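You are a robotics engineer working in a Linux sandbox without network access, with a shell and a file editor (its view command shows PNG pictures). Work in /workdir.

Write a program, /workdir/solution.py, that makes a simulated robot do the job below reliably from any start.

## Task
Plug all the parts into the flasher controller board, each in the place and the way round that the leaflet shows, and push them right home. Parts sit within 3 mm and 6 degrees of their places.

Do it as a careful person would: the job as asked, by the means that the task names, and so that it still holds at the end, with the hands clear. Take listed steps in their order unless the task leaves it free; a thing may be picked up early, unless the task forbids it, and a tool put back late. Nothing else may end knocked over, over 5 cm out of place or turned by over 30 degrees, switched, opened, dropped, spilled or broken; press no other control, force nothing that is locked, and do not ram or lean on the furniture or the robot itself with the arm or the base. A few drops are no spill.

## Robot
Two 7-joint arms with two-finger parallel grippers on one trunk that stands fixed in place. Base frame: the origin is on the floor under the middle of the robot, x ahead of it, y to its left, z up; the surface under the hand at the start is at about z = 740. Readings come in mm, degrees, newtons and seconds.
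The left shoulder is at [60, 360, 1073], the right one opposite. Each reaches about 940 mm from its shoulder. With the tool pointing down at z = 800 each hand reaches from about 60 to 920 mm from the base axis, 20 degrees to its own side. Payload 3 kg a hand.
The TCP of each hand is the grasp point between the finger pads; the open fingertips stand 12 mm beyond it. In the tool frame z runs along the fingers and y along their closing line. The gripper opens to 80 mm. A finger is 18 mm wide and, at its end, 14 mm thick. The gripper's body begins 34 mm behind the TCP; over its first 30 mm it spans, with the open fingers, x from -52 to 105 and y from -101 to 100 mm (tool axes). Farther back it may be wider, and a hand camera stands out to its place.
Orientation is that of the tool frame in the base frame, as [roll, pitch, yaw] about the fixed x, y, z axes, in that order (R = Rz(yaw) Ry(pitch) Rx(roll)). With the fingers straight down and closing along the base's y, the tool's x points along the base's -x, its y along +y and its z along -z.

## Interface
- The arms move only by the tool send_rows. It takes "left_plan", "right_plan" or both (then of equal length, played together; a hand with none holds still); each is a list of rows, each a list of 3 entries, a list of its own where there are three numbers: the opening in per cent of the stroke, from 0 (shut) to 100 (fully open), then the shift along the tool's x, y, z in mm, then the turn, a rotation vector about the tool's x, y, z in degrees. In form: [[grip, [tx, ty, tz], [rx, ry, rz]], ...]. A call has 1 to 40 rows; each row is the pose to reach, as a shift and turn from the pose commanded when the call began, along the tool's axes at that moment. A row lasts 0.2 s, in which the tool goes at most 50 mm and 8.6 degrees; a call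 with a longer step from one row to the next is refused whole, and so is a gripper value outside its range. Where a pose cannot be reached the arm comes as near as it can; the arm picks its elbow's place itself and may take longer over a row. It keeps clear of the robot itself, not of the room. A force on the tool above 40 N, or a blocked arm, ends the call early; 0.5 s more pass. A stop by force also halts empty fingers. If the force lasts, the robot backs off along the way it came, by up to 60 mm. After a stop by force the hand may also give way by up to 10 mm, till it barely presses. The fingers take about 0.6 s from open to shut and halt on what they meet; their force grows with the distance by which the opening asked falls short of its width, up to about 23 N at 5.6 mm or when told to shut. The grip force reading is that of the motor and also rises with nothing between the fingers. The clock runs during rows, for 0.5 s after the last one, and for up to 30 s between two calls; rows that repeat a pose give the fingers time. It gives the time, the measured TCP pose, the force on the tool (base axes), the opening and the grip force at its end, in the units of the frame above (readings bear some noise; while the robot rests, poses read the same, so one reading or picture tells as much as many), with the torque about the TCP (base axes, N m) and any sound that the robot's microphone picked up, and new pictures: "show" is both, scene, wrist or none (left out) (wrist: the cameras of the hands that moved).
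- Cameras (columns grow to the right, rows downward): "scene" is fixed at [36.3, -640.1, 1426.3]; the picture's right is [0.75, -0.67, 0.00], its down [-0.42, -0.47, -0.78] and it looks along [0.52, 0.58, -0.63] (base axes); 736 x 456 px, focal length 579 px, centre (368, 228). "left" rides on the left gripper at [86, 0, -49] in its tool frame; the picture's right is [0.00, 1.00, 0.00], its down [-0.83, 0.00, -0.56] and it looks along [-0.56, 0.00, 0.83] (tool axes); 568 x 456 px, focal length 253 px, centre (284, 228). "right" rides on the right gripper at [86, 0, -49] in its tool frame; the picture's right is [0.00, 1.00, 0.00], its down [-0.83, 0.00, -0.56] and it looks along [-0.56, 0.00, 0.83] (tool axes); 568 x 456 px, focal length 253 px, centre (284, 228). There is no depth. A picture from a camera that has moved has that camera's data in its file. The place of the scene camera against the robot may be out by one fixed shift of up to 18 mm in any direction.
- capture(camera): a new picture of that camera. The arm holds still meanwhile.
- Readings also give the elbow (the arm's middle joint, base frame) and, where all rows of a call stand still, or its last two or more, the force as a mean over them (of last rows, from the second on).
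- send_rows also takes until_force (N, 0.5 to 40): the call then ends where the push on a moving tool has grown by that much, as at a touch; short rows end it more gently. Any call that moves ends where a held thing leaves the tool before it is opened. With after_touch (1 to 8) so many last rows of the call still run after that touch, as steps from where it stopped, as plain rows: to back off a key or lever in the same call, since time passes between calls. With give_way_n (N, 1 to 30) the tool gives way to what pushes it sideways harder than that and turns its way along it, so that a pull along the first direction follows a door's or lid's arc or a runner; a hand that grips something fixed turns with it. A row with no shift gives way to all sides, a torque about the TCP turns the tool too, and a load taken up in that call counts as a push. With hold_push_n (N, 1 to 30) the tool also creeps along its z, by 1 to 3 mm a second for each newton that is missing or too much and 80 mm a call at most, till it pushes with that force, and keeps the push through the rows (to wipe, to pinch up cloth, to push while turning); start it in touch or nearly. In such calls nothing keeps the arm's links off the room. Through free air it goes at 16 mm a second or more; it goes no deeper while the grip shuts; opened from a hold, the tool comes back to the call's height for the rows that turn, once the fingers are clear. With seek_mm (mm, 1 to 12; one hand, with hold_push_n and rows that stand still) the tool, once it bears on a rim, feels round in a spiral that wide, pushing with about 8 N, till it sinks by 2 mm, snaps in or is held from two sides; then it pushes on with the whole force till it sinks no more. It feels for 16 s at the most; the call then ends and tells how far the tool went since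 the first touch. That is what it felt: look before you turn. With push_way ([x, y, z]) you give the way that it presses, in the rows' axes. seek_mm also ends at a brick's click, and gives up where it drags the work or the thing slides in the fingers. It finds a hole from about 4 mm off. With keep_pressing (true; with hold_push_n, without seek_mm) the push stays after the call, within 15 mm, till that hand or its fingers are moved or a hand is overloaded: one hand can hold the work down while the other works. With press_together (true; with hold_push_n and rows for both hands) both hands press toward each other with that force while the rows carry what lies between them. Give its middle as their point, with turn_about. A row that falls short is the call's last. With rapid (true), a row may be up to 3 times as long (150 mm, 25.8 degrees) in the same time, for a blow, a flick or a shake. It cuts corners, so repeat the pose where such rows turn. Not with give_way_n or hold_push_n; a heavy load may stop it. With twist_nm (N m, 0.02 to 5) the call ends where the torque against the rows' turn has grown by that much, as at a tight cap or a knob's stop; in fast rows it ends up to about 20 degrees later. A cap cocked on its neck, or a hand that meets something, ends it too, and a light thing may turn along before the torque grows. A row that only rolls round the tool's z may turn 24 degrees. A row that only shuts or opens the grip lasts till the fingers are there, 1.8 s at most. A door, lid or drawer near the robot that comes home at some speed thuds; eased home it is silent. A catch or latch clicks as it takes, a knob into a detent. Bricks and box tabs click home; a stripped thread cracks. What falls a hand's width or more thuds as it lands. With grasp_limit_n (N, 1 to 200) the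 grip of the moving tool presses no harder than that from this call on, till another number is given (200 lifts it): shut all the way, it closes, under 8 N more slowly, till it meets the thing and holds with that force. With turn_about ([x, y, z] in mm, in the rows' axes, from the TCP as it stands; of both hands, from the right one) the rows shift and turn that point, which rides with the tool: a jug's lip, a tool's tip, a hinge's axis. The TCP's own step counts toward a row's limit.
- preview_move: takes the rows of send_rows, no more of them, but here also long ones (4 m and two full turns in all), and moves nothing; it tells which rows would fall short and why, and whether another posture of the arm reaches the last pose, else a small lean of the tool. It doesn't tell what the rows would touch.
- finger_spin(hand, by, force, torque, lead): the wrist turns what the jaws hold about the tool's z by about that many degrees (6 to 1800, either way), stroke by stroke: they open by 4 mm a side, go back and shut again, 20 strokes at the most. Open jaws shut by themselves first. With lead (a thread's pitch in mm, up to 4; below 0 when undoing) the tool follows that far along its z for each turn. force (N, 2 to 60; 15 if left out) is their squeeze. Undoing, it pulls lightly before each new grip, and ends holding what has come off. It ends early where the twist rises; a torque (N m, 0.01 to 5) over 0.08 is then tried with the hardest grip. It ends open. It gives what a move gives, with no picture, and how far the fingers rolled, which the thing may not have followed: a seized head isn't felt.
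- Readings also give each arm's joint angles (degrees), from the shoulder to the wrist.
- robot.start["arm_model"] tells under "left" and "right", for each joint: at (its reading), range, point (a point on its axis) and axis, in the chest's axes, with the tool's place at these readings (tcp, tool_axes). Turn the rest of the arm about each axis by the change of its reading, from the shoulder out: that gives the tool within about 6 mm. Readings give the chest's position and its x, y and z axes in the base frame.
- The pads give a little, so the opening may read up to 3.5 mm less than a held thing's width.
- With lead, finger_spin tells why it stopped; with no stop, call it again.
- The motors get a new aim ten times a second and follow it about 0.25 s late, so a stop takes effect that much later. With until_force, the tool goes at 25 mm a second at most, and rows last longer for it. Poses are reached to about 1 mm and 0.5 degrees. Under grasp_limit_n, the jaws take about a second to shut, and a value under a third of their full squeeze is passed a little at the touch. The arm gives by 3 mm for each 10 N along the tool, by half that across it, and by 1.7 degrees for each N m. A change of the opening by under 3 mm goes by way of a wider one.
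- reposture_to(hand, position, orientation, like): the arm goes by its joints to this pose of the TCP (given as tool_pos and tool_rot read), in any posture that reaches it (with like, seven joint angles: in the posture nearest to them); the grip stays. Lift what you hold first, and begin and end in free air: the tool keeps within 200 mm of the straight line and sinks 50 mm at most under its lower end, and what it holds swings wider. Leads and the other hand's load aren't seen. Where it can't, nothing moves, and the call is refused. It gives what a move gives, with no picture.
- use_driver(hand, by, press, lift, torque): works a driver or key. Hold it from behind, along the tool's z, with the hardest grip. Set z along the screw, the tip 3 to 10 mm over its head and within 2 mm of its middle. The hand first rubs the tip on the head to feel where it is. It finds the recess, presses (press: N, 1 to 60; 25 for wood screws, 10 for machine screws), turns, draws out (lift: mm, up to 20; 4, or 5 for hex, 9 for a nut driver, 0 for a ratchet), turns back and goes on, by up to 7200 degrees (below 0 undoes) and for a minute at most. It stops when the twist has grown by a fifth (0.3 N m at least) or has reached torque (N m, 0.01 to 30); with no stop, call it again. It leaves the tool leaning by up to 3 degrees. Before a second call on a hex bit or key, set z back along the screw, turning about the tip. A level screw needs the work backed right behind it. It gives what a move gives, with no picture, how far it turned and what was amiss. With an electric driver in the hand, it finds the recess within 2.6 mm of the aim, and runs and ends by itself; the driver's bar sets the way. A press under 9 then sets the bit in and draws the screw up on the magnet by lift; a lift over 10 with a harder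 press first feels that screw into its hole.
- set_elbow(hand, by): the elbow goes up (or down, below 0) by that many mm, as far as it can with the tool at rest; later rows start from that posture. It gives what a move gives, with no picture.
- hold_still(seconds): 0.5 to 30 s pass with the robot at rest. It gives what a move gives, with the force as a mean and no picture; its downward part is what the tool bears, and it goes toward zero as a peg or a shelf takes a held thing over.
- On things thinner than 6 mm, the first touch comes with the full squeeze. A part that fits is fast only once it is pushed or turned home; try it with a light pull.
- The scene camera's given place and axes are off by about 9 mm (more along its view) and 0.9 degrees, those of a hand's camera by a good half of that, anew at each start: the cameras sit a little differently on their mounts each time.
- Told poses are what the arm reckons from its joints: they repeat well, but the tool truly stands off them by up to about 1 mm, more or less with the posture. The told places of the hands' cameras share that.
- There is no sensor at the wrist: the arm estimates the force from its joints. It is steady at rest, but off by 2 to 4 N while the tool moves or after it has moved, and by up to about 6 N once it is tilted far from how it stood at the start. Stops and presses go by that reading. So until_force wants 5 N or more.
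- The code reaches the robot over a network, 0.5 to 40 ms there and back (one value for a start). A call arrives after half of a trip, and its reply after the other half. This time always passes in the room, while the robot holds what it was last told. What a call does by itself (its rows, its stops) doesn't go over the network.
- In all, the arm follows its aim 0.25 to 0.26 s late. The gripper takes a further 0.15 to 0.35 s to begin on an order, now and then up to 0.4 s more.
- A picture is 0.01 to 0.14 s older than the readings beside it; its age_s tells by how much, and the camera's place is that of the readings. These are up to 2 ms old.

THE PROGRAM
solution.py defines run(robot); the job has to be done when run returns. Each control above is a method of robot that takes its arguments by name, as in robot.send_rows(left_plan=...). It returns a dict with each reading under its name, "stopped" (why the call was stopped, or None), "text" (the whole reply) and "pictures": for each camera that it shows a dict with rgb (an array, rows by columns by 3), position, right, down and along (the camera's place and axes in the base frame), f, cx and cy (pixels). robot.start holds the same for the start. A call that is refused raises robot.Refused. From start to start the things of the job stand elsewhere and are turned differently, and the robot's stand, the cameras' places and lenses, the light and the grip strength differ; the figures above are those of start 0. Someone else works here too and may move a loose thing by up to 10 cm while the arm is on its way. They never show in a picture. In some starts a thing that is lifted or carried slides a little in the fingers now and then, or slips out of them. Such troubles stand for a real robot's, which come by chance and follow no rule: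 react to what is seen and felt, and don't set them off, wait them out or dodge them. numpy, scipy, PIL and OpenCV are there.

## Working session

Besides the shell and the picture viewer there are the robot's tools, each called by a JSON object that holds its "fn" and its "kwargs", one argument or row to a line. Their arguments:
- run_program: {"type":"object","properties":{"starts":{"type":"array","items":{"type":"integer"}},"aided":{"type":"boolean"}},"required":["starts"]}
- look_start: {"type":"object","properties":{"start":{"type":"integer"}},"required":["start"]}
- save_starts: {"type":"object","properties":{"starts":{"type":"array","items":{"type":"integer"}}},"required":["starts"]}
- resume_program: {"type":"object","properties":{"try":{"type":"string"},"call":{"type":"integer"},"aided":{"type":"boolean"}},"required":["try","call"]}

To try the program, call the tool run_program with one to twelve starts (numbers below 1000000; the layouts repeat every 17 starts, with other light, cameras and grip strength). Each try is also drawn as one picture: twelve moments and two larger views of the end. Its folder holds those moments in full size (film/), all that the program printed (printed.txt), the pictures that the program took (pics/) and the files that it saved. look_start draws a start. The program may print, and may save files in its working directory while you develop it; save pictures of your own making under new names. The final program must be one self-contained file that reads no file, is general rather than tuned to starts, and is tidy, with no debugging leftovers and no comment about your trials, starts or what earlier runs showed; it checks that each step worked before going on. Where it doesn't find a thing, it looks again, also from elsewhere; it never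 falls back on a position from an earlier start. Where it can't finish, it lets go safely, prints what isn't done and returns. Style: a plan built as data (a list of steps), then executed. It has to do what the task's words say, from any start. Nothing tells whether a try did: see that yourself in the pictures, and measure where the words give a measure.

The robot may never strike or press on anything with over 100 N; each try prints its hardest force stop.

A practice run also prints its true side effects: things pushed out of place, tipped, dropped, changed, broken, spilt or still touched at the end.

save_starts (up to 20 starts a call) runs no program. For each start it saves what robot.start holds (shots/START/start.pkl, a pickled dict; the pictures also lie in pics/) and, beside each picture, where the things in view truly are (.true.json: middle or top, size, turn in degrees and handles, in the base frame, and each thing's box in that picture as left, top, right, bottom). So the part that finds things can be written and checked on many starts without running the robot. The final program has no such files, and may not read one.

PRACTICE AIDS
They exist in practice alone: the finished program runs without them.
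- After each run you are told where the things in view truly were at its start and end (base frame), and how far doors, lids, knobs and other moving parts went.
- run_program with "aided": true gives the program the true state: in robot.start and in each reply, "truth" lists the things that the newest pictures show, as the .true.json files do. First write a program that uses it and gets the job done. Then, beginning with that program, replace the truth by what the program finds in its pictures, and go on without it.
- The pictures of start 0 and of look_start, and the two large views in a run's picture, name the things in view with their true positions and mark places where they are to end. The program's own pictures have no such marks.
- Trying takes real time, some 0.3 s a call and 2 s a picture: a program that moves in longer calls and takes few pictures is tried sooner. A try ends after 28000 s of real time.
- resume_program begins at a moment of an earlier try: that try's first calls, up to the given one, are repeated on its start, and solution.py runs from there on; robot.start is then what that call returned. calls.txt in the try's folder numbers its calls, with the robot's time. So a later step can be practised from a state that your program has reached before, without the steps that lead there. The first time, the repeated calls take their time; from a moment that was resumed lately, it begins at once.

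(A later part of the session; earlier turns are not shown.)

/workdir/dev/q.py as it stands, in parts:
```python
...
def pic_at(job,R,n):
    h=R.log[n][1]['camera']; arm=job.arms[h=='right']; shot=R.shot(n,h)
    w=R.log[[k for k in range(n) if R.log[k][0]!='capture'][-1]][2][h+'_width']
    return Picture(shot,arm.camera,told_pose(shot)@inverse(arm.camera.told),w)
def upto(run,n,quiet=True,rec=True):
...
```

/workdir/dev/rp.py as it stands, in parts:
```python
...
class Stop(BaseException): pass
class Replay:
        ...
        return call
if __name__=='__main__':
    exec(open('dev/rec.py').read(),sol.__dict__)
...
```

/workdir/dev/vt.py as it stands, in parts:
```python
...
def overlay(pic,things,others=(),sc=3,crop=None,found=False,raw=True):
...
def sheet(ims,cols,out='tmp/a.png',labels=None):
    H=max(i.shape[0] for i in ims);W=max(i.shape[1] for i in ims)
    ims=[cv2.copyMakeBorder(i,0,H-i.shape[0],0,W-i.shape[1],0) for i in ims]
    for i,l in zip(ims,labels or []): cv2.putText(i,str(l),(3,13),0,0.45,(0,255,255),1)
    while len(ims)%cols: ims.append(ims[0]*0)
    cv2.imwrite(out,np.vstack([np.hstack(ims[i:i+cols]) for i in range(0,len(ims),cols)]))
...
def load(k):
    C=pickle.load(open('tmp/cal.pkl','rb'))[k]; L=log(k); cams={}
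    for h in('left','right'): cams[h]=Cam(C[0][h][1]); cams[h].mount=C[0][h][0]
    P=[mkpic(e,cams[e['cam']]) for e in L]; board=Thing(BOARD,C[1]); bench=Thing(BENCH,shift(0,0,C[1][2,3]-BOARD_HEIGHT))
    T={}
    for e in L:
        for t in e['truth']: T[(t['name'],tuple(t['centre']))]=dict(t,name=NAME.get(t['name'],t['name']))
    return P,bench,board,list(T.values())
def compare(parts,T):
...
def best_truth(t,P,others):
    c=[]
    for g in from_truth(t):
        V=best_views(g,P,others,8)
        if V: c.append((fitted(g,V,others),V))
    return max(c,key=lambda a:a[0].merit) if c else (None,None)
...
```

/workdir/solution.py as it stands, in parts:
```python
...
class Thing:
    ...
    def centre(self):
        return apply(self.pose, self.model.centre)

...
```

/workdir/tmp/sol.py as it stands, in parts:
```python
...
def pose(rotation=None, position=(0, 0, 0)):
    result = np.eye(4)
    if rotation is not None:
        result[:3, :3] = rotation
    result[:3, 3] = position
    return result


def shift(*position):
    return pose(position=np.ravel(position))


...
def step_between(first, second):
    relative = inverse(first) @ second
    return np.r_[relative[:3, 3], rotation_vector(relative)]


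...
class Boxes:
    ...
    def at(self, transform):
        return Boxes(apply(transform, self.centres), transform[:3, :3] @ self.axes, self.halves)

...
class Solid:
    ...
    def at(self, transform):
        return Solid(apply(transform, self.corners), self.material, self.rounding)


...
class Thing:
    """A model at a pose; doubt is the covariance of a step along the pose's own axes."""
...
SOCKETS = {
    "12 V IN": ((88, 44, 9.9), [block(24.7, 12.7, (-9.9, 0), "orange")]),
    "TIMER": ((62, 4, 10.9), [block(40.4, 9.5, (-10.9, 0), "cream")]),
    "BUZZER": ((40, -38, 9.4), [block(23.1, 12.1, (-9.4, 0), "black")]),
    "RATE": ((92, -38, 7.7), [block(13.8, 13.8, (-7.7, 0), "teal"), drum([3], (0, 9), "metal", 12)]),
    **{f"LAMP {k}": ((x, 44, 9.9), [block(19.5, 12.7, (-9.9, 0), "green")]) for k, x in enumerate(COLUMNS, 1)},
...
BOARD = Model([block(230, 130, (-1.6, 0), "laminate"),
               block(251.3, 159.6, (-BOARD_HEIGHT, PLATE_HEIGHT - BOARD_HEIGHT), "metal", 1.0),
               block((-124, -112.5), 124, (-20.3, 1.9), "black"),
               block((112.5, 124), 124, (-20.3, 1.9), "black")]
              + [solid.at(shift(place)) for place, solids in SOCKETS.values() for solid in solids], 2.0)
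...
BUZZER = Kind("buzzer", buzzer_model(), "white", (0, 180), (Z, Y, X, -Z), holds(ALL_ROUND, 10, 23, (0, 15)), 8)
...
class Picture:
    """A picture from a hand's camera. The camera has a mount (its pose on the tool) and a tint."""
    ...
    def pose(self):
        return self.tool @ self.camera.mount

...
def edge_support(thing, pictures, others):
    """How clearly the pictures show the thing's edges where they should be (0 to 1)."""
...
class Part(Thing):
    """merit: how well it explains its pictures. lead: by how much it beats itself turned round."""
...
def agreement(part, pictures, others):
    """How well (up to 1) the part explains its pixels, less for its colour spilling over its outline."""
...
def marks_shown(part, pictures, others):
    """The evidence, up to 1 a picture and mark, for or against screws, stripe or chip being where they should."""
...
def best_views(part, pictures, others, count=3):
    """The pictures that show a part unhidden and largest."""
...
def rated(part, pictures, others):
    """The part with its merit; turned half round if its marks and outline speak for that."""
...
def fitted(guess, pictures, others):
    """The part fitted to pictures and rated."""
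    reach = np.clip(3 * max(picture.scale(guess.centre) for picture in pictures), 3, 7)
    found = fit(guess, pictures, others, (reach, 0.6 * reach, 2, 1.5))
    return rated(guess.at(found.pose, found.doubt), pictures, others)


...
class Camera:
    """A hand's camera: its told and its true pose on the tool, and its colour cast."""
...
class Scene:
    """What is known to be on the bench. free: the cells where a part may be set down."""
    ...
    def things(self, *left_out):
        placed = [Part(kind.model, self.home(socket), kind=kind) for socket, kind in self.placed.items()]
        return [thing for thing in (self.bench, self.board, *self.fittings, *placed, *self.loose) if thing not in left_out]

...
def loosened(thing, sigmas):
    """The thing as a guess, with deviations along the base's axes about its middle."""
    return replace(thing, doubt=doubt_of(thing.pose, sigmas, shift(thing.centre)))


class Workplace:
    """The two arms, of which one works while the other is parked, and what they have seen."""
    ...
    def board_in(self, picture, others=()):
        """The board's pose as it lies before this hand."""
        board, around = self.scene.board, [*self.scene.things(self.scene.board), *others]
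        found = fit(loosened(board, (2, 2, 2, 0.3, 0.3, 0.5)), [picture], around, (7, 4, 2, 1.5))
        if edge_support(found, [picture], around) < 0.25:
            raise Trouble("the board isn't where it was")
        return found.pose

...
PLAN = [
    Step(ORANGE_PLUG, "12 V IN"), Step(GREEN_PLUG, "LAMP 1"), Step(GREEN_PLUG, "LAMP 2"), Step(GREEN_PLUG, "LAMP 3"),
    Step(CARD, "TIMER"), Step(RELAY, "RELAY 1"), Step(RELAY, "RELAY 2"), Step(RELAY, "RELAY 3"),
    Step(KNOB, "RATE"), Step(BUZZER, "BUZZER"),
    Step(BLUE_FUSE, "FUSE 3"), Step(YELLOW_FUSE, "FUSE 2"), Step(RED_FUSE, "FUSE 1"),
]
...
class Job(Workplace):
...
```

```bash
cd /workdir && cut -c1-260 runs/009_start1/printed.txt | head -100
```

```text
[30] stock 13 ['1.01', '0.94', '0.92', '0.85', '0.84', '0.83', '0.83', '0.82', '0.81', '0.73', '0.73', '0.73', '0.60']
[30] 12 V IN [ 668. -230.  762.] r>(-85,-0|-270,-1 w14+4)
[32]   again [ 0.6 -0.1 -0.7] merit 0.88 lead 2.7
[37]   feel 6.0 met False dz -0.2 F [-1.8, -2.8, 0.5] 
[44]   feel 8.0 met True dz 8.0 F [-0.4, 0.3, 0.1] 
[45]   seek [ 0.1  1.5 -7.1] snap ['the right tool went since the first touch: [0.1, 1.0, -6.2]', 'stopped in row 2 (right hand): it sank and bears again, or is held from two sides; the commanded pose is now the measured one']
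[48] LAMP 1 [770. 185. 752.] l>(-62,-0|-90,0 w14+9)
[51]   again [-0.2 -0.6 -0.1] merit 0.90 lead 2.7
[56]   feel 6.0 met False dz 0.7 F [-0.6, 0.6, 1.6] 
[65]   feel 8.0 met True dz 5.5 F [-1.5, 0.7, 0.8] 
[66]   seek [-0.3 -0.4 -5.3] snap ['the left tool went since the first touch: [-0.1, -0.3, -5.2]', 'stopped in row 2 (left hand): it sank and bears again, or is held from two sides; the commanded pose is now the measured one']
[69] LAMP 2 [833. -61. 752.] r~(-170,15|-0,15 w16+9)
[73]   again None
green plug for LAMP 2: it had been moved
[73] LAMP 2 [780. -89. 747.] r~(6,-0|-0,-0 w17+9)
[76]   again [-1.1  0.9 -0.2] merit 0.95 lead 3.7
[81]   feel 6.0 met False dz 0.7 F [-2.3, -1.7, 0.6] snap
[87]   feel 5 met True dz 3.3 F [-1.6, 0.4, 1.6] snap
[90] LAMP 2 [534. -66. 748.] l>(-180,45|0,-45 w16+9)
[94]   again [-0.6 -0.1 -0.1] merit 0.86 lead 1.1
[99]   feel 6.0 met False dz -0.2 F [-3.1, 1.4, 0.3] snap
[108]   feel 8.0 met True dz 7.2 F [-3.4, 0.4, 2.2] 
[109]   seek [-0.6  0.5 -6.8] snap ['the left tool went since the first touch: [-0.4, 0.3, -6.1]', 'stopped in row 2 (left hand): it sank and bears again, or is held from two sides; the commanded pose is now the measured one']
[112] LAMP 3 [518. 274. 752.] l>(-12,-0|-90,0 w14+9)
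[114]   again [ 0.5 -0.2 -0.2] merit 0.90 lead 2.7
[119]   feel 6.0 met False dz -0.6 F [-0.7, 0.3, 2.1] snap
[126]   feel 8.0 met True dz 6.6 F [-1.3, -0.5, 1.3] 
[127]   seek [ 0.1  0.  -5.8] snap ['the left tool went since the first touch: [-0.1, 0.2, -6.0]', 'stopped in row 2 (left hand): it sank and bears again, or is held from two sides; the commanded pose is now the measured one']
[130] TIMER [ 709. -226.  770.] r>(-265,-0|-270,-0 w5+9)
[133]   again [ 0.1 -1.3 -0.1] merit 0.52 lead 0.8
[138]   feel 6.0 met False dz -0.4 F [-1.5, -0.6, -0.4] snap
[147]   feel 8.0 met True dz 8.1 F [-2.3, 0.9, 1.4] 
[148]   seek [-0.1  0.1 -6.2] snap ['the right tool went since the first touch: [-0.1, -0.1, -5.6]', 'stopped in row 2 (right hand): it sank and bears again, or is held from two sides; the commanded pose is now the measured one']
[151] RELAY 1 [536. 143. 759.] l>(14,-0|-90,-1 w16+9)
[154]   again [ 0.7  0.2 -0.3] merit 1.00 lead 2.9
[159]   feel 6.0 met False dz 0.1 F [-0.3, -0.2, 0.8] snap
[168]   feel 8.0 met True dz 10.4 F [-0.2, -0.4, 0.4] 
[169]   seek [-0.4 -0.2 -9.9] snap ['the left tool went since the first touch: [-0.3, -0.2, -7.2]', 'stopped in row 2 (left hand): it sank and bears again, or is held from two sides; the commanded pose is now the measured one']
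[172] RELAY 2 [783. -23. 759.] r>(47,-15|-270,-15 w16+9)
[175]   again [-0.3  0.  -1.1] merit 1.01 lead 2.7
[180]   feel 6.0 met False dz -0.4 F [-2.0, -0.2, -0.1] snap
[189]   feel 8.0 met True dz 12.4 F [-0.8, -2.0, 0.7] 
[190]   seek [ -0.7   2.4 -11.1] snap ['the right tool went since the first touch: [-0.2, 2.3, -10.9]', 'stopped in row 2 (right hand): it sank and bears again, or is held from two sides; the commanded pose is now the measured one']
[193] RELAY 3 [ 564. -296.  759.] r>(70,-0|-270,0 w16+9)
[195]   again [-0.3  0.5 -0.5] merit 1.05 lead 3.2
[198]   feel 6.0 met False dz -0.3 F [-1.6, -2.2, 2.2] snap
[207]   feel 8.0 met True dz 11.9 F [-0.9, 1.0, -0.4] 
[208]   seek [ -0.6   2.4 -10.9] snap ['the right tool went since the first touch: [-0.6, 2.1, -10.8]', 'stopped in row 2 (right hand): it sank and bears again, or is held from two sides; the commanded pose is now the measured one']
[211] RATE [ 787. -193.  749.] r>(10,-0|15,0 w18+9)
[213]   again [-0.8 -0.2 -0. ] merit 1.05 lead inf
[218]   feel 6.0 met False dz 0.6 F [-0.8, 1.7, -0.6] snap
[227]   feel 8.0 met True dz 10.8 F [-2.0, -1.3, 1.1] 
[228]   seek [-1.3 -0.4 -8.4] snap ['the right tool went since the first touch: [-1.2, -0.4, -8.0]', 'stopped in row 2 (right hand): it sank and bears again, or is held from two sides; the commanded pose is now the measured one']
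[231] BUZZER [489.   7. 752.] r>(-15,-0|30,0 w23+9)
[233]   again [0.1 1.  0.7] merit 1.09 lead inf
[238]   feel 6.0 met False dz -0.9 F [-0.7, -0.5, 1.6] snap
[246]   feel 8.0 met True dz 9.5 F [-2.4, 0.1, 0.2] 
[247]   seek [ 0.   1.3 -0.2]  ['the right tool went since the first touch: [-0.3, 1.1, -0.2]', 'stopped in row 2 (right hand): it sank and bears again, or is held from two sides; the commanded pose is now the measured one']
[255]   feel 8.0 met True dz 9.5 F [-1.8, 1.5, 1.9] 
[256]   seek [ 3.5 -0.1 -7.8] snap ['the right tool went since the first touch: [3.1, 0.1, -7.7]', 'stopped in row 2 (right hand): it sank and bears again, or is held from two sides; the commanded pose is now the measured one']
[259] FUSE 3 [839.  84. 742.] l~(-190,15|-135,15 w19+9)
[263]   again [-0.9  0.5 -0. ] merit 0.85 lead inf
[268]   feel 5 met True dz 2.8 F [1.1, 0.7, 2.3] snap
[275]   feel 5 met True dz 3.3 F [-1.5, 1.6, 0.0] snap
[278] FUSE 3 [534.  46. 743.] l>(-135,42|0,-46 w19+9)
[280]   again [-0.5 -0.2  0. ] merit 0.93 lead inf
[285]   feel 6.0 met False dz 0.8 F [-0.3, 1.4, 4.2] snap
[294]   feel 8.0 met True dz 6.6 F [-2.6, 2.5, 2.3] 
[295]   seek [-0.4 -0.2 -5.1] snap ['the left tool went since the first touch: [-0.3, -0.3, -4.5]', 'stopped in row 2 (left hand): it sank and bears again, or is held from two sides; the commanded pose is now the measured one']
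[298] FUSE 2 [ 687. -142.  742.] r~(-258,-0|-225,-0 w19+9)
[301]   again [-0.2 -0.4  0.3] merit 0.92 lead inf
[306]   feel 5 met True dz 1.8 F [-2.1, -0.4, 2.7] snap
[313]   feel 5 met True dz 3.2 F [1.0, -0.4, 0.8] snap
[316] FUSE 2 [535.  -2. 743.] r>(-225,42|0,-46 w19+9)
[318]   again [ 0.4 -1.7  0.3] merit 0.95 lead inf
[323]   feel 6.0 met False dz 1.2 F [-2.0, -0.3, 4.4] snap
[332]   feel 8.0 met True dz 5.7 F [-2.0, -0.4, 1.3] 
[333]   seek [-0.5 -0.1 -4.4] snap ['the right tool went since the first touch: [-0.8, 0.0, -4.1]', 'stopped in row 2 (right hand): it sank and bears again, or is held from two sides; the commanded pose is now the measured one']
[336] FUSE 1 [816. 203. 743.] l~(-94,-0|-45,-0 w19+9)
[339]   again [-0.1 -1.2  0.1] merit 0.91 lead inf
[343]   feel 5 met True dz 1.7 F [-1.5, -0.8, 0.6] snap
[350]   feel 5 met True dz 2.5 F [-1.1, 0.0, 1.2] snap
[353] FUSE 1 [534. 158. 742.] r>(-45,42|0,-46 w19+9)
[356]   again [ 1.1  0.6 -0. ] merit 0.94 lead inf
[361]   feel 5 met True dz 3.5 F [-2.5, -1.9, 0.3] snap
[371]   feel 8.0 met True dz 5.1 F [0.4, -2.5, 1.2] 
[372]   seek [-0.8 -0.1 -4. ] snap ['the right tool went since the first touch: [-0.6, -0.1, -3.8]', 'stopped in row 2 (right hand): it sank and bears again, or is held from two sides; the commanded pose is now the measured one']
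```

```bash
cd /workdir && cat dev/vt.py dev/ins.py dev/d1.py dev/d5.py; cat dev/data.py
```

```text
import sys, os, pickle, time, subprocess
os.environ["OMP_NUM_THREADS"]=os.environ["OPENBLAS_NUM_THREADS"]="1"
os.chdir('/workdir'); subprocess.run(['dev/build.sh']); sys.path[:0]=['tmp','dev']
import sol
from sol import *
from data import *
np.set_printoptions(suppress=True,precision=2,linewidth=170)
def told(p): return pose(np.array([p['right'],p['down'],p['along']]).T,p['position'])
def ortho(T):
    T=T.copy(); T[:3,:3]=Rotation.from_matrix(T[:3,:3]).as_matrix(); return T
NOM=pose(np.array([[0,1,0],[-math.cos(math.radians(34.2)),0,-math.sin(math.radians(34.2))],[-math.sin(math.radians(34.2)),0,math.cos(math.radians(34.2))]]).T,(86,0,-49))
class Cam:
    def __init__(s,tint=(1,1,1)): s.mount=NOM.copy(); s.told=NOM.copy(); s.pad_point=None; s.tint=np.array(tint,np.float32)
def mkpic(e,cam):
    return Picture(e['pic'],cam,ortho(told(e['pic']))@inverse(NOM),e['state'][e['cam']+'_width'])
def overlay(pic,things,others=(),sc=3,crop=None,found=False,raw=True):
    im=np.ascontiguousarray(pic.raw[...,::-1]) if raw else np.clip(pic.colours[...,::-1],0,255).astype(np.uint8)
    if crop is None: crop=(0,0,*pic.size)
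    elif isinstance(crop,(int,float)):
        c=pic.project(things[0].centre).astype(int); crop=(c[0]-crop,c[1]-crop,c[0]+crop,c[1]+crop)
    x0,y0,x1,y1=map(int,crop)
    im=cv2.warpAffine(im,np.float32([[sc,0,(0.5-x0)*sc-0.5],[0,sc,(0.5-y0)*sc-0.5]]),(int((x1-x0)*sc),int((y1-y0)*sc)),flags=cv2.INTER_CUBIC)
    for t in things:
        e=visible_edges(pic,t,[o for o in list(others)+list(things) if o is not t and not (o.model is t.model and distance(o.pose,t.pose)<8)])
        if not len(e.points): continue
        for p in e.pixels: cv2.circle(im,tuple(np.int32(((p-(x0,y0)+.5)*sc-.5)*8)),6,(255,0,255),-1,cv2.LINE_AA,3)
        if found:
            o,c=find_edges(pic,e,2)
            for p,cc in zip(e.pixels+o[:,None]*e.across,c):
                if cc>.1: cv2.circle(im,tuple(np.int32(((p-(x0,y0)+.5)*sc-.5)*8)),4,(255,255,0),-1,cv2.LINE_AA,3)
    return np.ascontiguousarray(im[::-1,::-1])
def sheet(ims,cols,out='tmp/a.png',labels=None):
    H=max(i.shape[0] for i in ims);W=max(i.shape[1] for i in ims)
    ims=[cv2.copyMakeBorder(i,0,H-i.shape[0],0,W-i.shape[1],0) for i in ims]
    for i,l in zip(ims,labels or []): cv2.putText(i,str(l),(3,13),0,0.45,(0,255,255),1)
    while len(ims)%cols: ims.append(ims[0]*0)
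    cv2.imwrite(out,np.vstack([np.hstack(ims[i:i+cols]) for i in range(0,len(ims),cols)]))
TABLE=Thing(BENCH,shift(0,0,740))
SHOW=np.array([c[:3] for c in PALETTE.values()],np.uint8); SHOW[MATERIAL['unknown']]=(255,0,255); SHOW[MATERIAL['metal']]=(0,255,255); SHOW[MATERIAL['grey']]=(90,60,120)
def labels(p):
    l=likelihoods(p.features).argmax(2); im=SHOW[l][...,::-1].copy(); im[cv2.resize(p.clear,None,fx=4,fy=4)[:456,:568]<.5]//=3
    return np.ascontiguousarray(im[::-1,::-1])
NAME={'orange terminal plug':'orange plug','green terminal plug':'green plug','black knob':'knob'}
def load(k):
    C=pickle.load(open('tmp/cal.pkl','rb'))[k]; L=log(k); cams={}
    for h in('left','right'): cams[h]=Cam(C[0][h][1]); cams[h].mount=C[0][h][0]
    P=[mkpic(e,cams[e['cam']]) for e in L]; board=Thing(BOARD,C[1]); bench=Thing(BENCH,shift(0,0,C[1][2,3]-BOARD_HEIGHT))
    T={}
    for e in L:
        for t in e['truth']: T[(t['name'],tuple(t['centre']))]=dict(t,name=NAME.get(t['name'],t['name']))
    return P,bench,board,list(T.values())
def compare(parts,T):
    names={k.name for k in KINDS}; out=[]; used=set()
    for t in T:
        if t['name'] not in names: continue
        c=[p for p in parts if p.kind.name==t['name'] and np.linalg.norm(p.centre-t['centre'])<12]
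        if not c: out.append((t,None,None,None,None)); continue
        p=c[0]; used.add(id(p)); per=360/len(p.kind.turns)
        dy=0 if p.kind in(KNOB,BUZZER) or abs(p.pose[2,0])>.9 else (bearing(p.pose[:3,0])-t['yaw']+per/2)%per-per/2
        out.append((t,p,p.centre-t['centre'],dy,angle_between(p.pose[:3,2],Z)-t['tilt']))
    return out,[p for p in parts if id(p) not in used]
KIND={k.name:k for k in KINDS}
def from_truth(t):
    k=KIND[NAME.get(t['name'],t['name'])]; out=[]
    for rest in k.rests:
        if abs(angle_between(rest[:3,2],Z)-t['tilt'])>20: continue
        if abs(rest[2,0])>.9: opts=[turn(Z,a)@rest for a in range(0,360,20)]
        else: opts=[turn(Z,t['yaw']-bearing(rest[:3,0])+a)@rest for a in k.turns[:2]]
        if abs(2*apply(rest,k.model.centre)[2]-np.ptp(t['foot_top_z']))>1.6 and 'fuse' not in k.name and t['tilt']>20: continue
        for w in opts:
            c=apply(w,k.model.centre); w=shift(*(np.array(t['centre'])-c)[:2],max(t['foot_top_z'][0],740)+.1)@w
            out.append(Part(k.model,w,doubt_of(w,(2,2,.7,1.5,1.5,3),shift(t['centre'])),k))
    return out
def best_truth(t,P,others):
    c=[]
    for g in from_truth(t):
        V=best_views(g,P,others,8)
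        if V: c.append((fitted(g,V,others),V))
    return max(c,key=lambda a:a[0].merit) if c else (None,None)
def closeups():
    P,bench,board,T=load(0); cams={'left':P[0].camera,'right':P[1].camera}
    L4=pickle.load(open('runs/004_start0/log.pkl','rb')); L5=pickle.load(open('runs/005_start0/log.pkl','rb'))
    return [mkpic(e,cams[e['cam']]) if e['cam']!='scene' else None for e in L4],[mkpic(e,cams[e['cam']]) for e in L5],L5,bench,board,T
# insertion errors: seated tool pose minus aimed pose, base axes
import sys,pickle,numpy as np
from scipy.spatial.transform import Rotation as R
np.set_printoptions(suppress=True,precision=1,linewidth=170)
for run in sys.argv[1:]:
    log,ev=pickle.load(open(f'/workdir/runs/{run}/rec.pkl','rb')); print(run)
    for n,(nm,kw,r) in enumerate(log):
        if 'seek_mm' in kw:
            h='left' if 'left_plan' in kw else 'right'
            b=[k for k in range(n-1) if log[k][0]=='send_rows'][-1]; f=log[n-1]
            if 'until_force' not in f[1]: continue
            R0=R.from_euler('xyz',log[b][2][h+'_tool_rot'],degrees=True); aim=log[b][2][h+'_tool_pos']+R0.apply(f[1][h+'_plan'][-1][1])+[0,0,1]
            s=[e for e in ev if e[1]=='choose' and e[0]<=n][-1][2]['socket']
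            print(f'{n:4d} {s:8s} touch',np.array(f[2][h+'_tool_pos'])-aim,'seated',np.array(r[h+'_tool_pos'])-aim,'F',r[h+'_wrist_force'],f"{r['time_s']-f[2]['time_s']:.1f}s",r.get('heard'))
from q import *
run=sys.argv[1]
ims=[];labs=[]
of=sol.find_parts
import hashlib
def cached(kinds,pictures,others,wanted):
    f=f'tmp/cache_{run}_{len(pictures)}_{len(kinds)}.pkl'
    if len(pictures)>5 and os.path.exists(f): return [Part(KIND[n].model,w,d,KIND[n],m,l) for n,w,d,m,l in pickle.load(open(f,'rb'))]
    r=of(kinds,pictures,others,wanted)
    if len(pictures)>5: pickle.dump([(p.kind.name,p.pose,p.doubt,p.merit,p.lead) for p in r],open(f,'wb'))
    return r
sol.find_parts=cached
ol=sol.Job.look_at_load
def spy(s):
    before=s.load.part.pose; pic=ol(s); R=s.arms[0].robot; L=s.load
    t=[t for t in R.log[R.n][2]['truth'] if np.linalg.norm(np.array(t['centre'])-L.in_room.centre)<10]
    tool=pic.tool; loc=lambda p:apply(inverse(tool),p)
    B=s.board_in(pic,[L.in_room]); c=L.part.model.centre; below=tool[:3,3]-60*Z
    sys.stderr.write(f"{R.n} {L.arm.name[0]} {L.part.kind.name:12s} prior {apply(before,c).round(1)} fit {apply(L.part.pose,c).round(1)} rot {rotation_vector(L.part.pose@inverse(before)).round(1)} true {loc(t[0]['centre']).round(1) if t else None} board {(loc(apply(B@inverse(s.scene.board.pose),below))-loc(below)).round(1)} sup {edge_support(L.in_room,[pic],s.scene.things()):.2f}\n")
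    im=overlay(pic,[L.in_room,Thing(BOARD,B)],s.scene.things(s.scene.board),sc=3,crop=(214,190,354,370)); ims.append(im); labs.append(R.n)
    return pic
sol.Job.look_at_load=spy
job,R=upto(run,int(sys.argv[2]))
for a in job.arms: print(step_between(NOM,a.camera.mount))
print(job.scene.board.pose[:3,3])
sheet(ims[:8],4,labels=labs)
from q import *
D=[]
for k in [3,5,6,9,10]:
    where,B,out=pickle.load(open(f'tmp/peek{k}.pkl','rb')); sc=Scene(Thing(BOARD,B))
    for p,yaw in out:
        part=Part(BUZZER.model,where,None,BUZZER); D.append((fit(loosened(part,(1.5,1.5,.5,.5,.5,.1)),[p],sc.things(),(5,3,2,1.5)),p,sc.things(),yaw))
for r,w,L in [(6,3.4,8),(6.2,3.4,8),(6.4,3.4,8),(6.6,3.4,8),(6.3,3.0,8),(6.3,3.8,8),(6.3,3.4,7.3),(6.3,2.6,8)]:
    m=Model(BUZZER.model.solids[:2]+[blade(w,L,'metal').at(shift(x,0,0)@turn(Z,90)) for x in(-r,r)]); tot=0
    for f,p,o,yaw in D:
        sol.BLADE_YAWS=np.array([yaw*1.]); tot+=blade_evidence(Thing(m,f.pose),p,o)[0]
    print(r,w,L,tot)
ims=[]
for f,p,o,yaw in D[:24]:
    c=p.project(f.pose[:3,3]).astype(int); ims.append(overlay(p,[Thing(BUZZER.model,shift(f.pose[:3,3])@turn(Z,yaw))],o,sc=3,crop=(c[0]-42,c[1]-32,c[0]+42,c[1]+22),raw=False))
sheet(ims,6)
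import pickle, glob
def run_of(k): return f'runs/00{6 if k<9 else 7}_start{k}'
def log(k): return pickle.load(open(run_of(k)+'/log.pkl','rb'))
def start(k): return pickle.load(open(f'shots/{k}/start.pkl','rb'))
```

```bash
cd /workdir && cat > dev/s1.py <<'EOF'
# which parts does the survey miss?
from q import *
def one(run):
    log,ev=pickle.load(open(f'runs/{run}/rec.pkl','rb'))
    got={}
    of=sol.find_parts
    def spy(kinds,pictures,others,wanted):
        r=of(kinds,pictures,others,wanted); got.update(parts=r,pics=pictures,others=others); raise Stop()
    sol.find_parts=spy
    job,R=upto(run,60); sol.find_parts=of
    T={}
    for nm,kw,r in log[:R.n+1]:
        for t in r.get('truth') or []: T[(t['name'],tuple(t['centre']))]=dict(t,name=NAME.get(t['name'],t['name']))
    out,extra=compare(got['parts'],list(T.values())); txt=run
    for t,p,d,dy,dt in out:
        if p is None or p.merit<.6: txt+=f"\n  {t['name']} {t['centre']} yaw {t['yaw']} tilt {t['tilt']} "+('MISSED' if p is None else f'merit {p.merit:.2f} {d.round(1)} {dy:.0f} {dt:.0f}')
    for p in extra: txt+=f'\n  extra {p.kind.name} {p.centre.round()} {p.merit:.2f}'
    return txt+f'\n  {len(out)} true'
from multiprocessing import Pool
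with Pool(2) as pool:
    for t in pool.imap(one,sys.argv[1:]): print(t,flush=True)
EOF
cp runs/010_start5/solution.py tmp/old010.py; time timeout 550 python3 dev/s1.py 010_start5 010_start6 010_start8 010_start9 2>&1 | tail -30
```

```text
010_start5
  relay [422.0, 31.0, 758.0] yaw -52.0 tilt 0 MISSED
  extra knob [425.  29. 749.] 0.39
  13 true
010_start6
  13 true
010_start8
  timer card [612.0, -154.0, 769.0] yaw -82.0 tilt 3 MISSED
  extra knob [ 588. -271.  750.] 0.38
  13 true
010_start9
  relay [485.0, 197.0, 758.0] yaw -66.0 tilt 0 merit 0.41 [-0.2  3.6  0.5] 178 180
  13 true
real	2m37.798s
user	4m55.769s
sys	0m1.515s
```

```bash
cd /workdir && cat > dev/s2.py <<'EOF'
# cache the survey's input of a run
from q import *
def survey_input(run):
    f=f'tmp/sv_{run}.pkl'
    if not os.path.exists(f):
        got={}; of=sol.find_parts
        def spy(kinds,pictures,others,wanted):
            got.update(pics=pictures,others=others); raise Stop()
        sol.find_parts=spy; job,R=upto(run,80); sol.find_parts=of
        T={}
        for nm,kw,r in R.log[:R.n+1]:
            for t in r.get('truth') or []: T[(t['name'],tuple(t['centre']))]=dict(t,name=NAME.get(t['name'],t['name']))
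        cams=[(a.camera.told,a.camera.mount,a.camera.tint) for a in job.arms]
        pickle.dump((cams,[(p.raw,p.focal,p.middle,int(p.camera is job.arms[1].camera),p.tool,p.opening) for p in got['pics']],
                     [([k for k in('BENCH','BOARD','HOLDER','LEAFLET','TAPE') if getattr(sol,k) is t.model][0],t.pose) for t in got['others']],list(T.values())),open(f,'wb'))
    cams,P,O,T=pickle.load(open(f,'rb')); cams=[Camera(*c) for c in cams]
    return [Picture(dict(rgb=r,f=f,cx=m[0]+.5,cy=m[1]+.5),cams[c],t,o) for r,f,m,c,t,o in P],[Thing(getattr(sol,k),w) for k,w in O],T
if __name__=='__main__':
    ims=[];labs=[]
    for run,name,xy in [('010_start5','relay',(422,31)),('010_start8','timer card',(612,-154)),('010_start9','relay',(485,197))]:
        P,O,T=survey_input(run); t=[t for t in T if t['name']==name and np.hypot(*(np.array(t['centre'][:2])-xy))<9][0]
        p,V=best_truth(t,P,O); V4=best_views(p,P,O,4); r=rated(p,V4,O); print(run,p.merit,r.merit,agreement(r,V4,O),edge_support(r,V4,O),marks_shown(r,V4,O),[P.index(v) for v in V])
        for v in (V+V)[:6]: ims.append(overlay(v,[p],O,sc=3,crop=36,raw=False)); labs.append(P.index(v))
    sheet(ims,6,labels=labs)
EOF
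time timeout 550 python3 dev/s2.py
```

```text
010_start5 0.757245364874098 0.7876369015838987 0.5629139310994725 0.5149065849551618 4.0 [7, 13, 12, 6, 5, 2, 11, 0]
010_start8 0.3978841629605575 0.3978841629605575 0.12343309852587145 0.334495669482086 2.8431953862019093 [9, 10, 1, 0]
010_start9 0.7723736544540168 0.8457351599518684 0.7018804734753025 0.4997265678619016 4.0 [12, 6, 13, 2, 11, 5, 1, 0]
real	0m33.270s
user	0m31.883s
sys	0m0.585s
```

View /workdir/tmp/a.png

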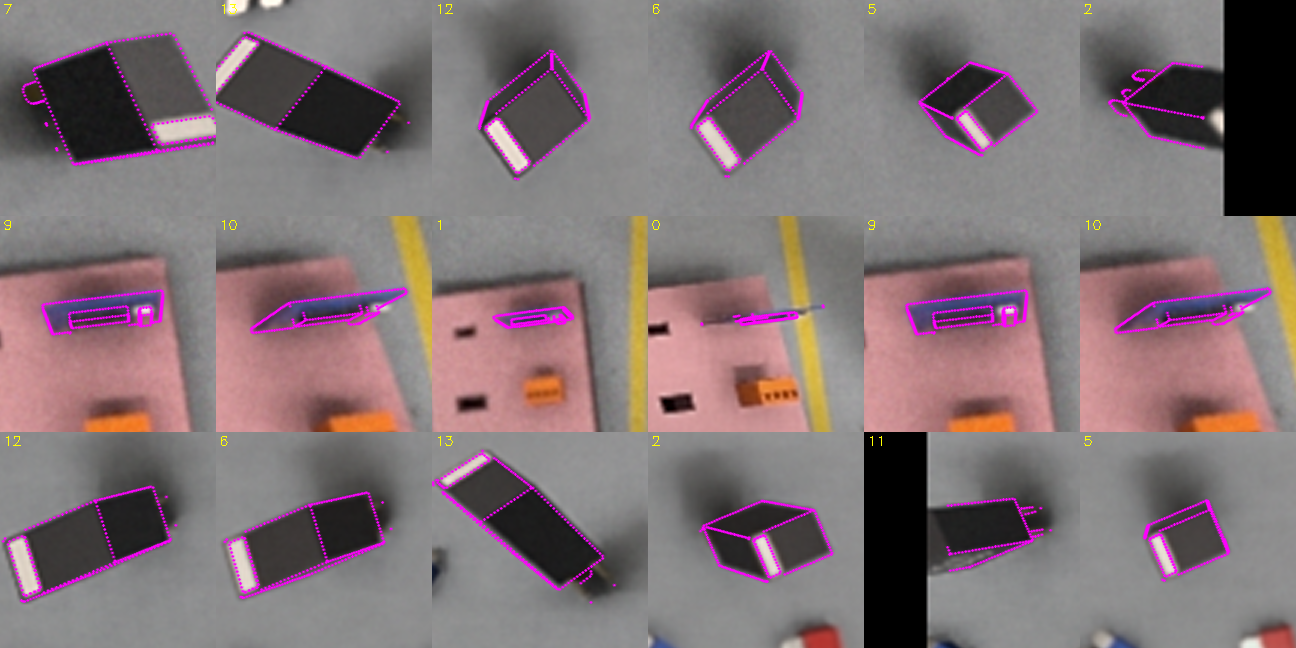

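```bash
cd /workdir && cat > dev/v1.py <<'EOF'
# verification pictures of runs 009: how far from home does the fit put the part?
from q import *
import importlib.util
SOCK={s.socket:s.kind for s in PLAN}
def setup(run):
    log,ev=pickle.load(open(f'runs/{run}/rec.pkl','rb'))
    f=f'tmp/cal_{run}.pkl'
    if not os.path.exists(f):
        of=sol.Workplace.take_stock
        def spy(s,p,k): raise Stop()
        sol.Workplace.take_stock=spy; job,R=upto(run,80); sol.Workplace.take_stock=of
        pickle.dump(([(a.camera.told,a.camera.mount,a.camera.tint) for a in job.arms],job.scene.board.pose),open(f,'wb'))
    cams,B=pickle.load(open(f,'rb')); R=Replay(run); job=Job(R)
    for a,c in zip(job.arms,cams): a.camera=Camera(*c)
    job.scene=Scene(Thing(BOARD,B)); return job,R
if __name__=='__main__':
  ims=[];labs=[]
  for run in sys.argv[1:]:
    job,R=setup(run); sc=job.scene
    for n,(nm,kw,r) in enumerate(R.log):
        if nm=='capture' and n>3 and 'seek_mm' in R.log[n-3][1] and R.log[n-2][1][kw['camera']+'_plan'][0][0]>0:
            s=[e for e in R.events if e[1]=='choose' and e[0]<=n][-1][2]['socket']; kind=SOCK[s]; p=pic_at(job,R,n)
            home=Part(kind.model,sc.home(s),kind=kind); B=job.board_in(p,[home]); home=home.at(B@shift(SOCKETS[s][0]))
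            others=[Thing(BOARD,B)]+sc.things(sc.board); line=f'{n} {s:8s}'
            for up in (0,3,6):
                g=home.at(home.pose@shift(0,0,-up))   # as if the part stood this much too high
                f=fitted(loosened(g,(.7,.7,4,3,3,3 if len(kind.turns)<3 and kind is not BUZZER else .1)),[p],others); m=step_between(g.pose,f.pose)
                line+=f' | {m[:3].round(1)} {np.linalg.norm(m[3:]):.1f} m{f.merit:.2f}'+(f' l{f.lead:.1f}' if up==0 else '')
            print(line); sc.placed[s]=kind
            ims.append(overlay(p,[home],others,sc=2,crop=50,raw=False)); labs.append(s)
  sheet(ims,7,labels=labs)
EOF
time timeout 550 python3 dev/v1.py 009_start0 009_start1
```

```text
50 LAMP 1   | [-0.1  0.   0. ] 179.4 m0.10 l0.0 | [-0.1 -0.   1.6] 0.7 m0.04 | [ 0.  -0.1 -1.6] 0.9 m0.09
70 LAMP 2   | [-0.3  0.4 -3.9] 178.2 m0.10 l2.0 | [-0.2  0.2 -6.3] 176.7 m0.19 | [-0.8  0.1 -6.3] 179.3 m0.16
89 LAMP 3   | [-0.   0.4  0. ] 2.8 m0.01 l0.5 | [0.1 0.5 0.8] 3.8 m-0.08 | [-0.   0.4  0.7] 2.8 m-0.09
110 TIMER    | [ 0.1  0.4 -0.1] 0.2 m-0.18 l0.4 | [ 0.2 -0.3  0.9] 1.6 m-0.18 | [0.2 0.  0.1] 1.4 m-0.21
130 RELAY 1  | [ 0.  -0.3  0.8] 1.0 m-0.07 l0.3 | [ 0.1 -0.3  0. ] 1.0 m-0.07 | [-0.1 -0.2 -2.1] 1.5 m-0.06
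150 RELAY 2  | [0.6 0.2 2.5] 179.3 m0.01 l0.2 | [ 0.1  0.  -2.1] 179.8 m0.27 | [0.2 0.  0.9] 179.7 m0.28
169 RELAY 3  | [-0.2 -0.9 -1.8] 175.8 m-0.29 l0.3 | [0.7 0.  1.4] 7.0 m-0.31 | [-0.1  0.5 -0.2] 6.3 m-0.21
188 RATE     | [1.1 0.3 0.8] 8.3 m0.02 linf | [-0.2  0.2  2. ] 6.6 m0.01 | [ 0.  -0.5  1.4] 4.6 m-0.05
239 FUSE 3   | [ 0.3  0.3 -0. ] 0.9 m-0.32 linf | [ 0.3  0.2 -0.7] 0.6 m-0.33 | [-0.  -0.1 -3. ] 0.6 m-0.25
324 FUSE 2   | [ 0.   0.1 -0.1] 0.3 m-0.07 linf | [ 0.1  0.  -0.7] 0.3 m-0.05 | [ 0.  -0.  -0.3] 0.1 m-0.03
364 FUSE 1   | [ 0.2  0.1 -1.9] 0.6 m-0.12 linf | [0.1 0.1 0.1] 0.5 m-0.11 | [-0.1  0.2  2.1] 0.7 m-0.12
416 FUSE 1   | [ 0.2 -0.3 -0.2] 2.7 m0.33 linf | [ 0.2 -0.2 -0.4] 2.1 m0.44 | [ 0.3 -0.  -0. ] 2.7 m0.49
48 LAMP 1   | [-0.1  0.1  0.3] 1.9 m0.09 l0.0 | [-0.1  0.1  1.7] 0.9 m-0.01 | [ 0.   0.1 -1.5] 1.1 m0.04
69 LAMP 2   | [0.  0.5 0.4] 3.1 m-0.08 l0.3 | [ 0.1  0.1 -0.3] 2.7 m-0.15 | [0.  0.2 1.6] 3.0 m-0.11
112 LAMP 3   | [-0.7  0.1  0.8] 179.5 m-0.32 l0.3 | [-0.5 -0.3 -2.3] 7.8 m0.02 | [ 0.3 -0.1 -0. ] 3.9 m-0.01
130 TIMER    | [-0.  -0.1 -0.4] 179.6 m0.03 l0.0 | [-0.  -0.1 -0. ] 0.3 m-0.01 | [0. 0. 0.] 0.1 m-0.01
151 RELAY 1  | [-0.  -0.2  1. ] 179.4 m-0.06 l0.2 | [ 0.  -0.2 -0.3] 179.1 m-0.08 | [ 0.  -0.2 -1.9] 0.9 m-0.04
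172 RELAY 2  | [-0.3  0.1  1.8] 4.0 m0.06 l0.2 | [ 0.1  0.2 -2.3] 178.8 m0.27 | [0.2 0.2 0.6] 178.9 m0.26
193 RELAY 3  | [-1.4  1.8 -0.1] 179.4 m0.14 l2.1 | [ 0.3  1.7 -3.4] 179.1 m0.12 | [2.2 1.7 0.9] 179.2 m0.11
211 RATE     | [ 0.9  0.  -0.9] 4.2 m-0.14 linf | [1.3 0.3 0. ] 6.0 m-0.21 | [ 0.9  0.1 -0.5] 7.6 m-0.07
231 BUZZER   | [-0.  -0.2 -0.5] 0.0 m-0.45 linf | [-0.1 -0.1  1. ] 0.4 m-0.44 | [-0.1 -0.2 -1.6] 0.3 m-0.43
259 FUSE 3   | [-0.2 -0.4  2. ] 0.3 m-0.32 linf | [-0.2 -0.5 -3.3] 1.4 m-0.28 | [-0.  -0.1 -1.6] 0.6 m-0.26
298 FUSE 2   | [-1.3 -0.6 -1.4] 2.2 m-0.30 linf | [-1.2 -0.5  0.3] 1.5 m-0.30 | [-0.4 -0.2  2.4] 3.6 m-0.29
336 FUSE 1   | [-0.  -0.1  0.4] 1.8 m-0.25 linf | [-0.1  0.1  2.3] 3.1 m-0.26 | [-0.   0.   0.1] 1.8 m-0.27
375 FUSE 1   | [ 0.1 -0.1 -0.1] 0.9 m0.46 linf | [ 0.  -0.  -1.1] 0.3 m0.25 | [ 0.   0.  -0.2] 0.3 m0.30
real	0m19.753s
user	0m19.361s
sys	0m0.229s
```

```bash
cd /workdir && sed -i "s/e\[1\]=='choose' and e\[0\]<=n/e[1]=='choose' and e[0]<n/" dev/v1.py && time timeout 550 python3 dev/v1.py 009_start0 009_start1
```

```text
50 12 V IN  | [0.6 0.  0.9] 0.8 m0.69 l2.6 | [0.5 0.  3.8] 0.8 m0.69 | [0.2 0.1 1.7] 3.4 m0.45
70 LAMP 1   | [ 0.3 -0.   0.6] 1.3 m0.75 l2.7 | [ 0.3 -0.   3.5] 1.3 m0.75 | [ 0.2 -0.   0.5] 2.7 m0.42
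89 LAMP 2   | [-0.  -0.2  0.2] 0.5 m0.70 l2.9 | [ 0.1 -0.1  3.1] 0.5 m0.70 | [-0.2 -0.2  1.2] 2.7 m0.45
110 LAMP 3   | [ 0.4 -0.2  0.4] 2.2 m0.71 l2.8 | [ 0.4 -0.1  3.3] 2.2 m0.71 | [ 0.1 -0.2  1. ] 3.9 m0.45
130 TIMER    | [-0.5  0.1 -0.3] 179.8 m0.57 l0.4 | [-0.6  0.1  2.5] 1.9 m0.67 | [ 0.  -0.1 -0. ] 0.4 m0.55
150 RELAY 1  | [-0.4  0.2 -0.5] 0.9 m0.68 l3.0 | [0.2 0.2 2.2] 1.0 m0.68 | [ 0.1 -0.1  0.2] 178.7 m0.21
169 RELAY 2  | [ 0.6  0.1 -0.7] 1.9 m0.73 l3.1 | [0.7 0.1 2.2] 2.0 m0.73 | [0.2 0.2 1.9] 178.4 m0.26
188 RELAY 3  | [-0.9  0.2 -0.1] 1.4 m0.76 l2.9 | [-0.5  0.2  4.2] 1.1 m0.76 | [-0.2 -0.2  2.5] 2.2 m0.30
239 BUZZER   | [-1.5 -1.9 -1.2] 1.6 m0.94 linf | [-1.5 -1.8  1.7] 1.7 m0.93 | [-1.6 -1.7  4.6] 1.8 m0.92
324 FUSE 3   | [-0.3 -0.1  1. ] 1.4 m0.56 linf | [-0.3  0.1  2.5] 1.4 m0.55 | [-0.3  0.2  4. ] 1.2 m0.53
364 FUSE 2   | [-0.2  0.2  1.2] 1.3 m0.74 linf | [-0.2  0.3  3.7] 1.1 m0.74 | [-0.2  0.4  5.4] 0.9 m0.72
416 FUSE 1   | [ 0.2 -0.2 -0.1] 1.7 m0.59 linf | [ 0.3 -0.1  1.8] 1.5 m0.57 | [ 0.3 -0.   3.7] 1.4 m0.56
48 12 V IN  | [0.4 0.  0.6] 0.4 m0.71 l2.6 | [0.3 0.  3.5] 0.4 m0.71 | [ 0.2 -0.1  1. ] 4.0 m0.45
69 LAMP 1   | [-0.5 -0.3  0.7] 0.5 m0.66 l2.7 | [-0.5 -0.2  3.5] 0.5 m0.66 | [-0.2 -0.1  0.5] 2.3 m0.38
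112 LAMP 2   | [ 0.2  1.1 -0.1] 2.8 m0.83 l3.3 | [0.2 0.3 1.8] 4.8 m0.79 | [ 0.5 -0.1 -1.4] 179.2 m0.20
130 LAMP 3   | [-0.2 -0.2  0.6] 0.8 m0.65 l2.8 | [-0.1 -0.2  3.5] 0.8 m0.65 | [-0.2  0.   1.3] 2.9 m0.41
151 TIMER    | [-0.5  0.   0. ] 1.5 m0.62 l0.7 | [-0.6  0.   2.9] 1.6 m0.62 | [ 0.2 -0.4  1.2] 2.1 m0.54
172 RELAY 1  | [ 0.5  0.1 -1.3] 0.8 m0.66 l2.9 | [0.6 0.1 1.6] 0.8 m0.66 | [0.2 0.4 1. ] 1.9 m0.20
193 RELAY 2  | [-0.8 -0.  -0.4] 0.8 m0.73 l2.8 | [-0.8 -0.   2.6] 0.8 m0.73 | [-0.2 -0.1  2.7] 1.7 m0.32
211 RELAY 3  | [-0.4 -0.2  0.3] 1.7 m0.80 l3.1 | [-0.4 -0.2  3.2] 1.7 m0.80 | [-0.  -0.   2.4] 3.4 m0.31
231 RATE     | [ 0.2 -0.4  0.8] 0.7 m0.96 linf | [ 0.2 -0.3  3.7] 0.7 m0.95 | [ 0.2 -0.2  6.6] 0.8 m0.95
259 BUZZER   | [0.5 2.  3.8] 1.0 m0.95 linf | [1.  1.2 2.9] 2.0 m0.31 | [ 0.8  0.7 -4.1] 2.4 m0.02
298 FUSE 3   | [-0.1  0.3  0.3] 2.0 m0.72 linf | [-0.2  0.2  2.1] 2.1 m0.70 | [-0.3  0.1  2.6] 0.5 m0.49
336 FUSE 2   | [-0.2 -0.7 -0.4] 12.1 m0.68 linf | [-0.2  0.2  1.9] 1.8 m0.72 | [-0.2 -0.1  2.5] 1.2 m0.48
375 FUSE 1   | [ 0.3 -0.1  0.1] 1.5 m0.80 linf | [0.3 0.1 1.8] 1.5 m0.75 | [0.4 0.  0.6] 0.6 m0.44
real	0m7.205s
user	0m7.123s
sys	0m0.072s
```

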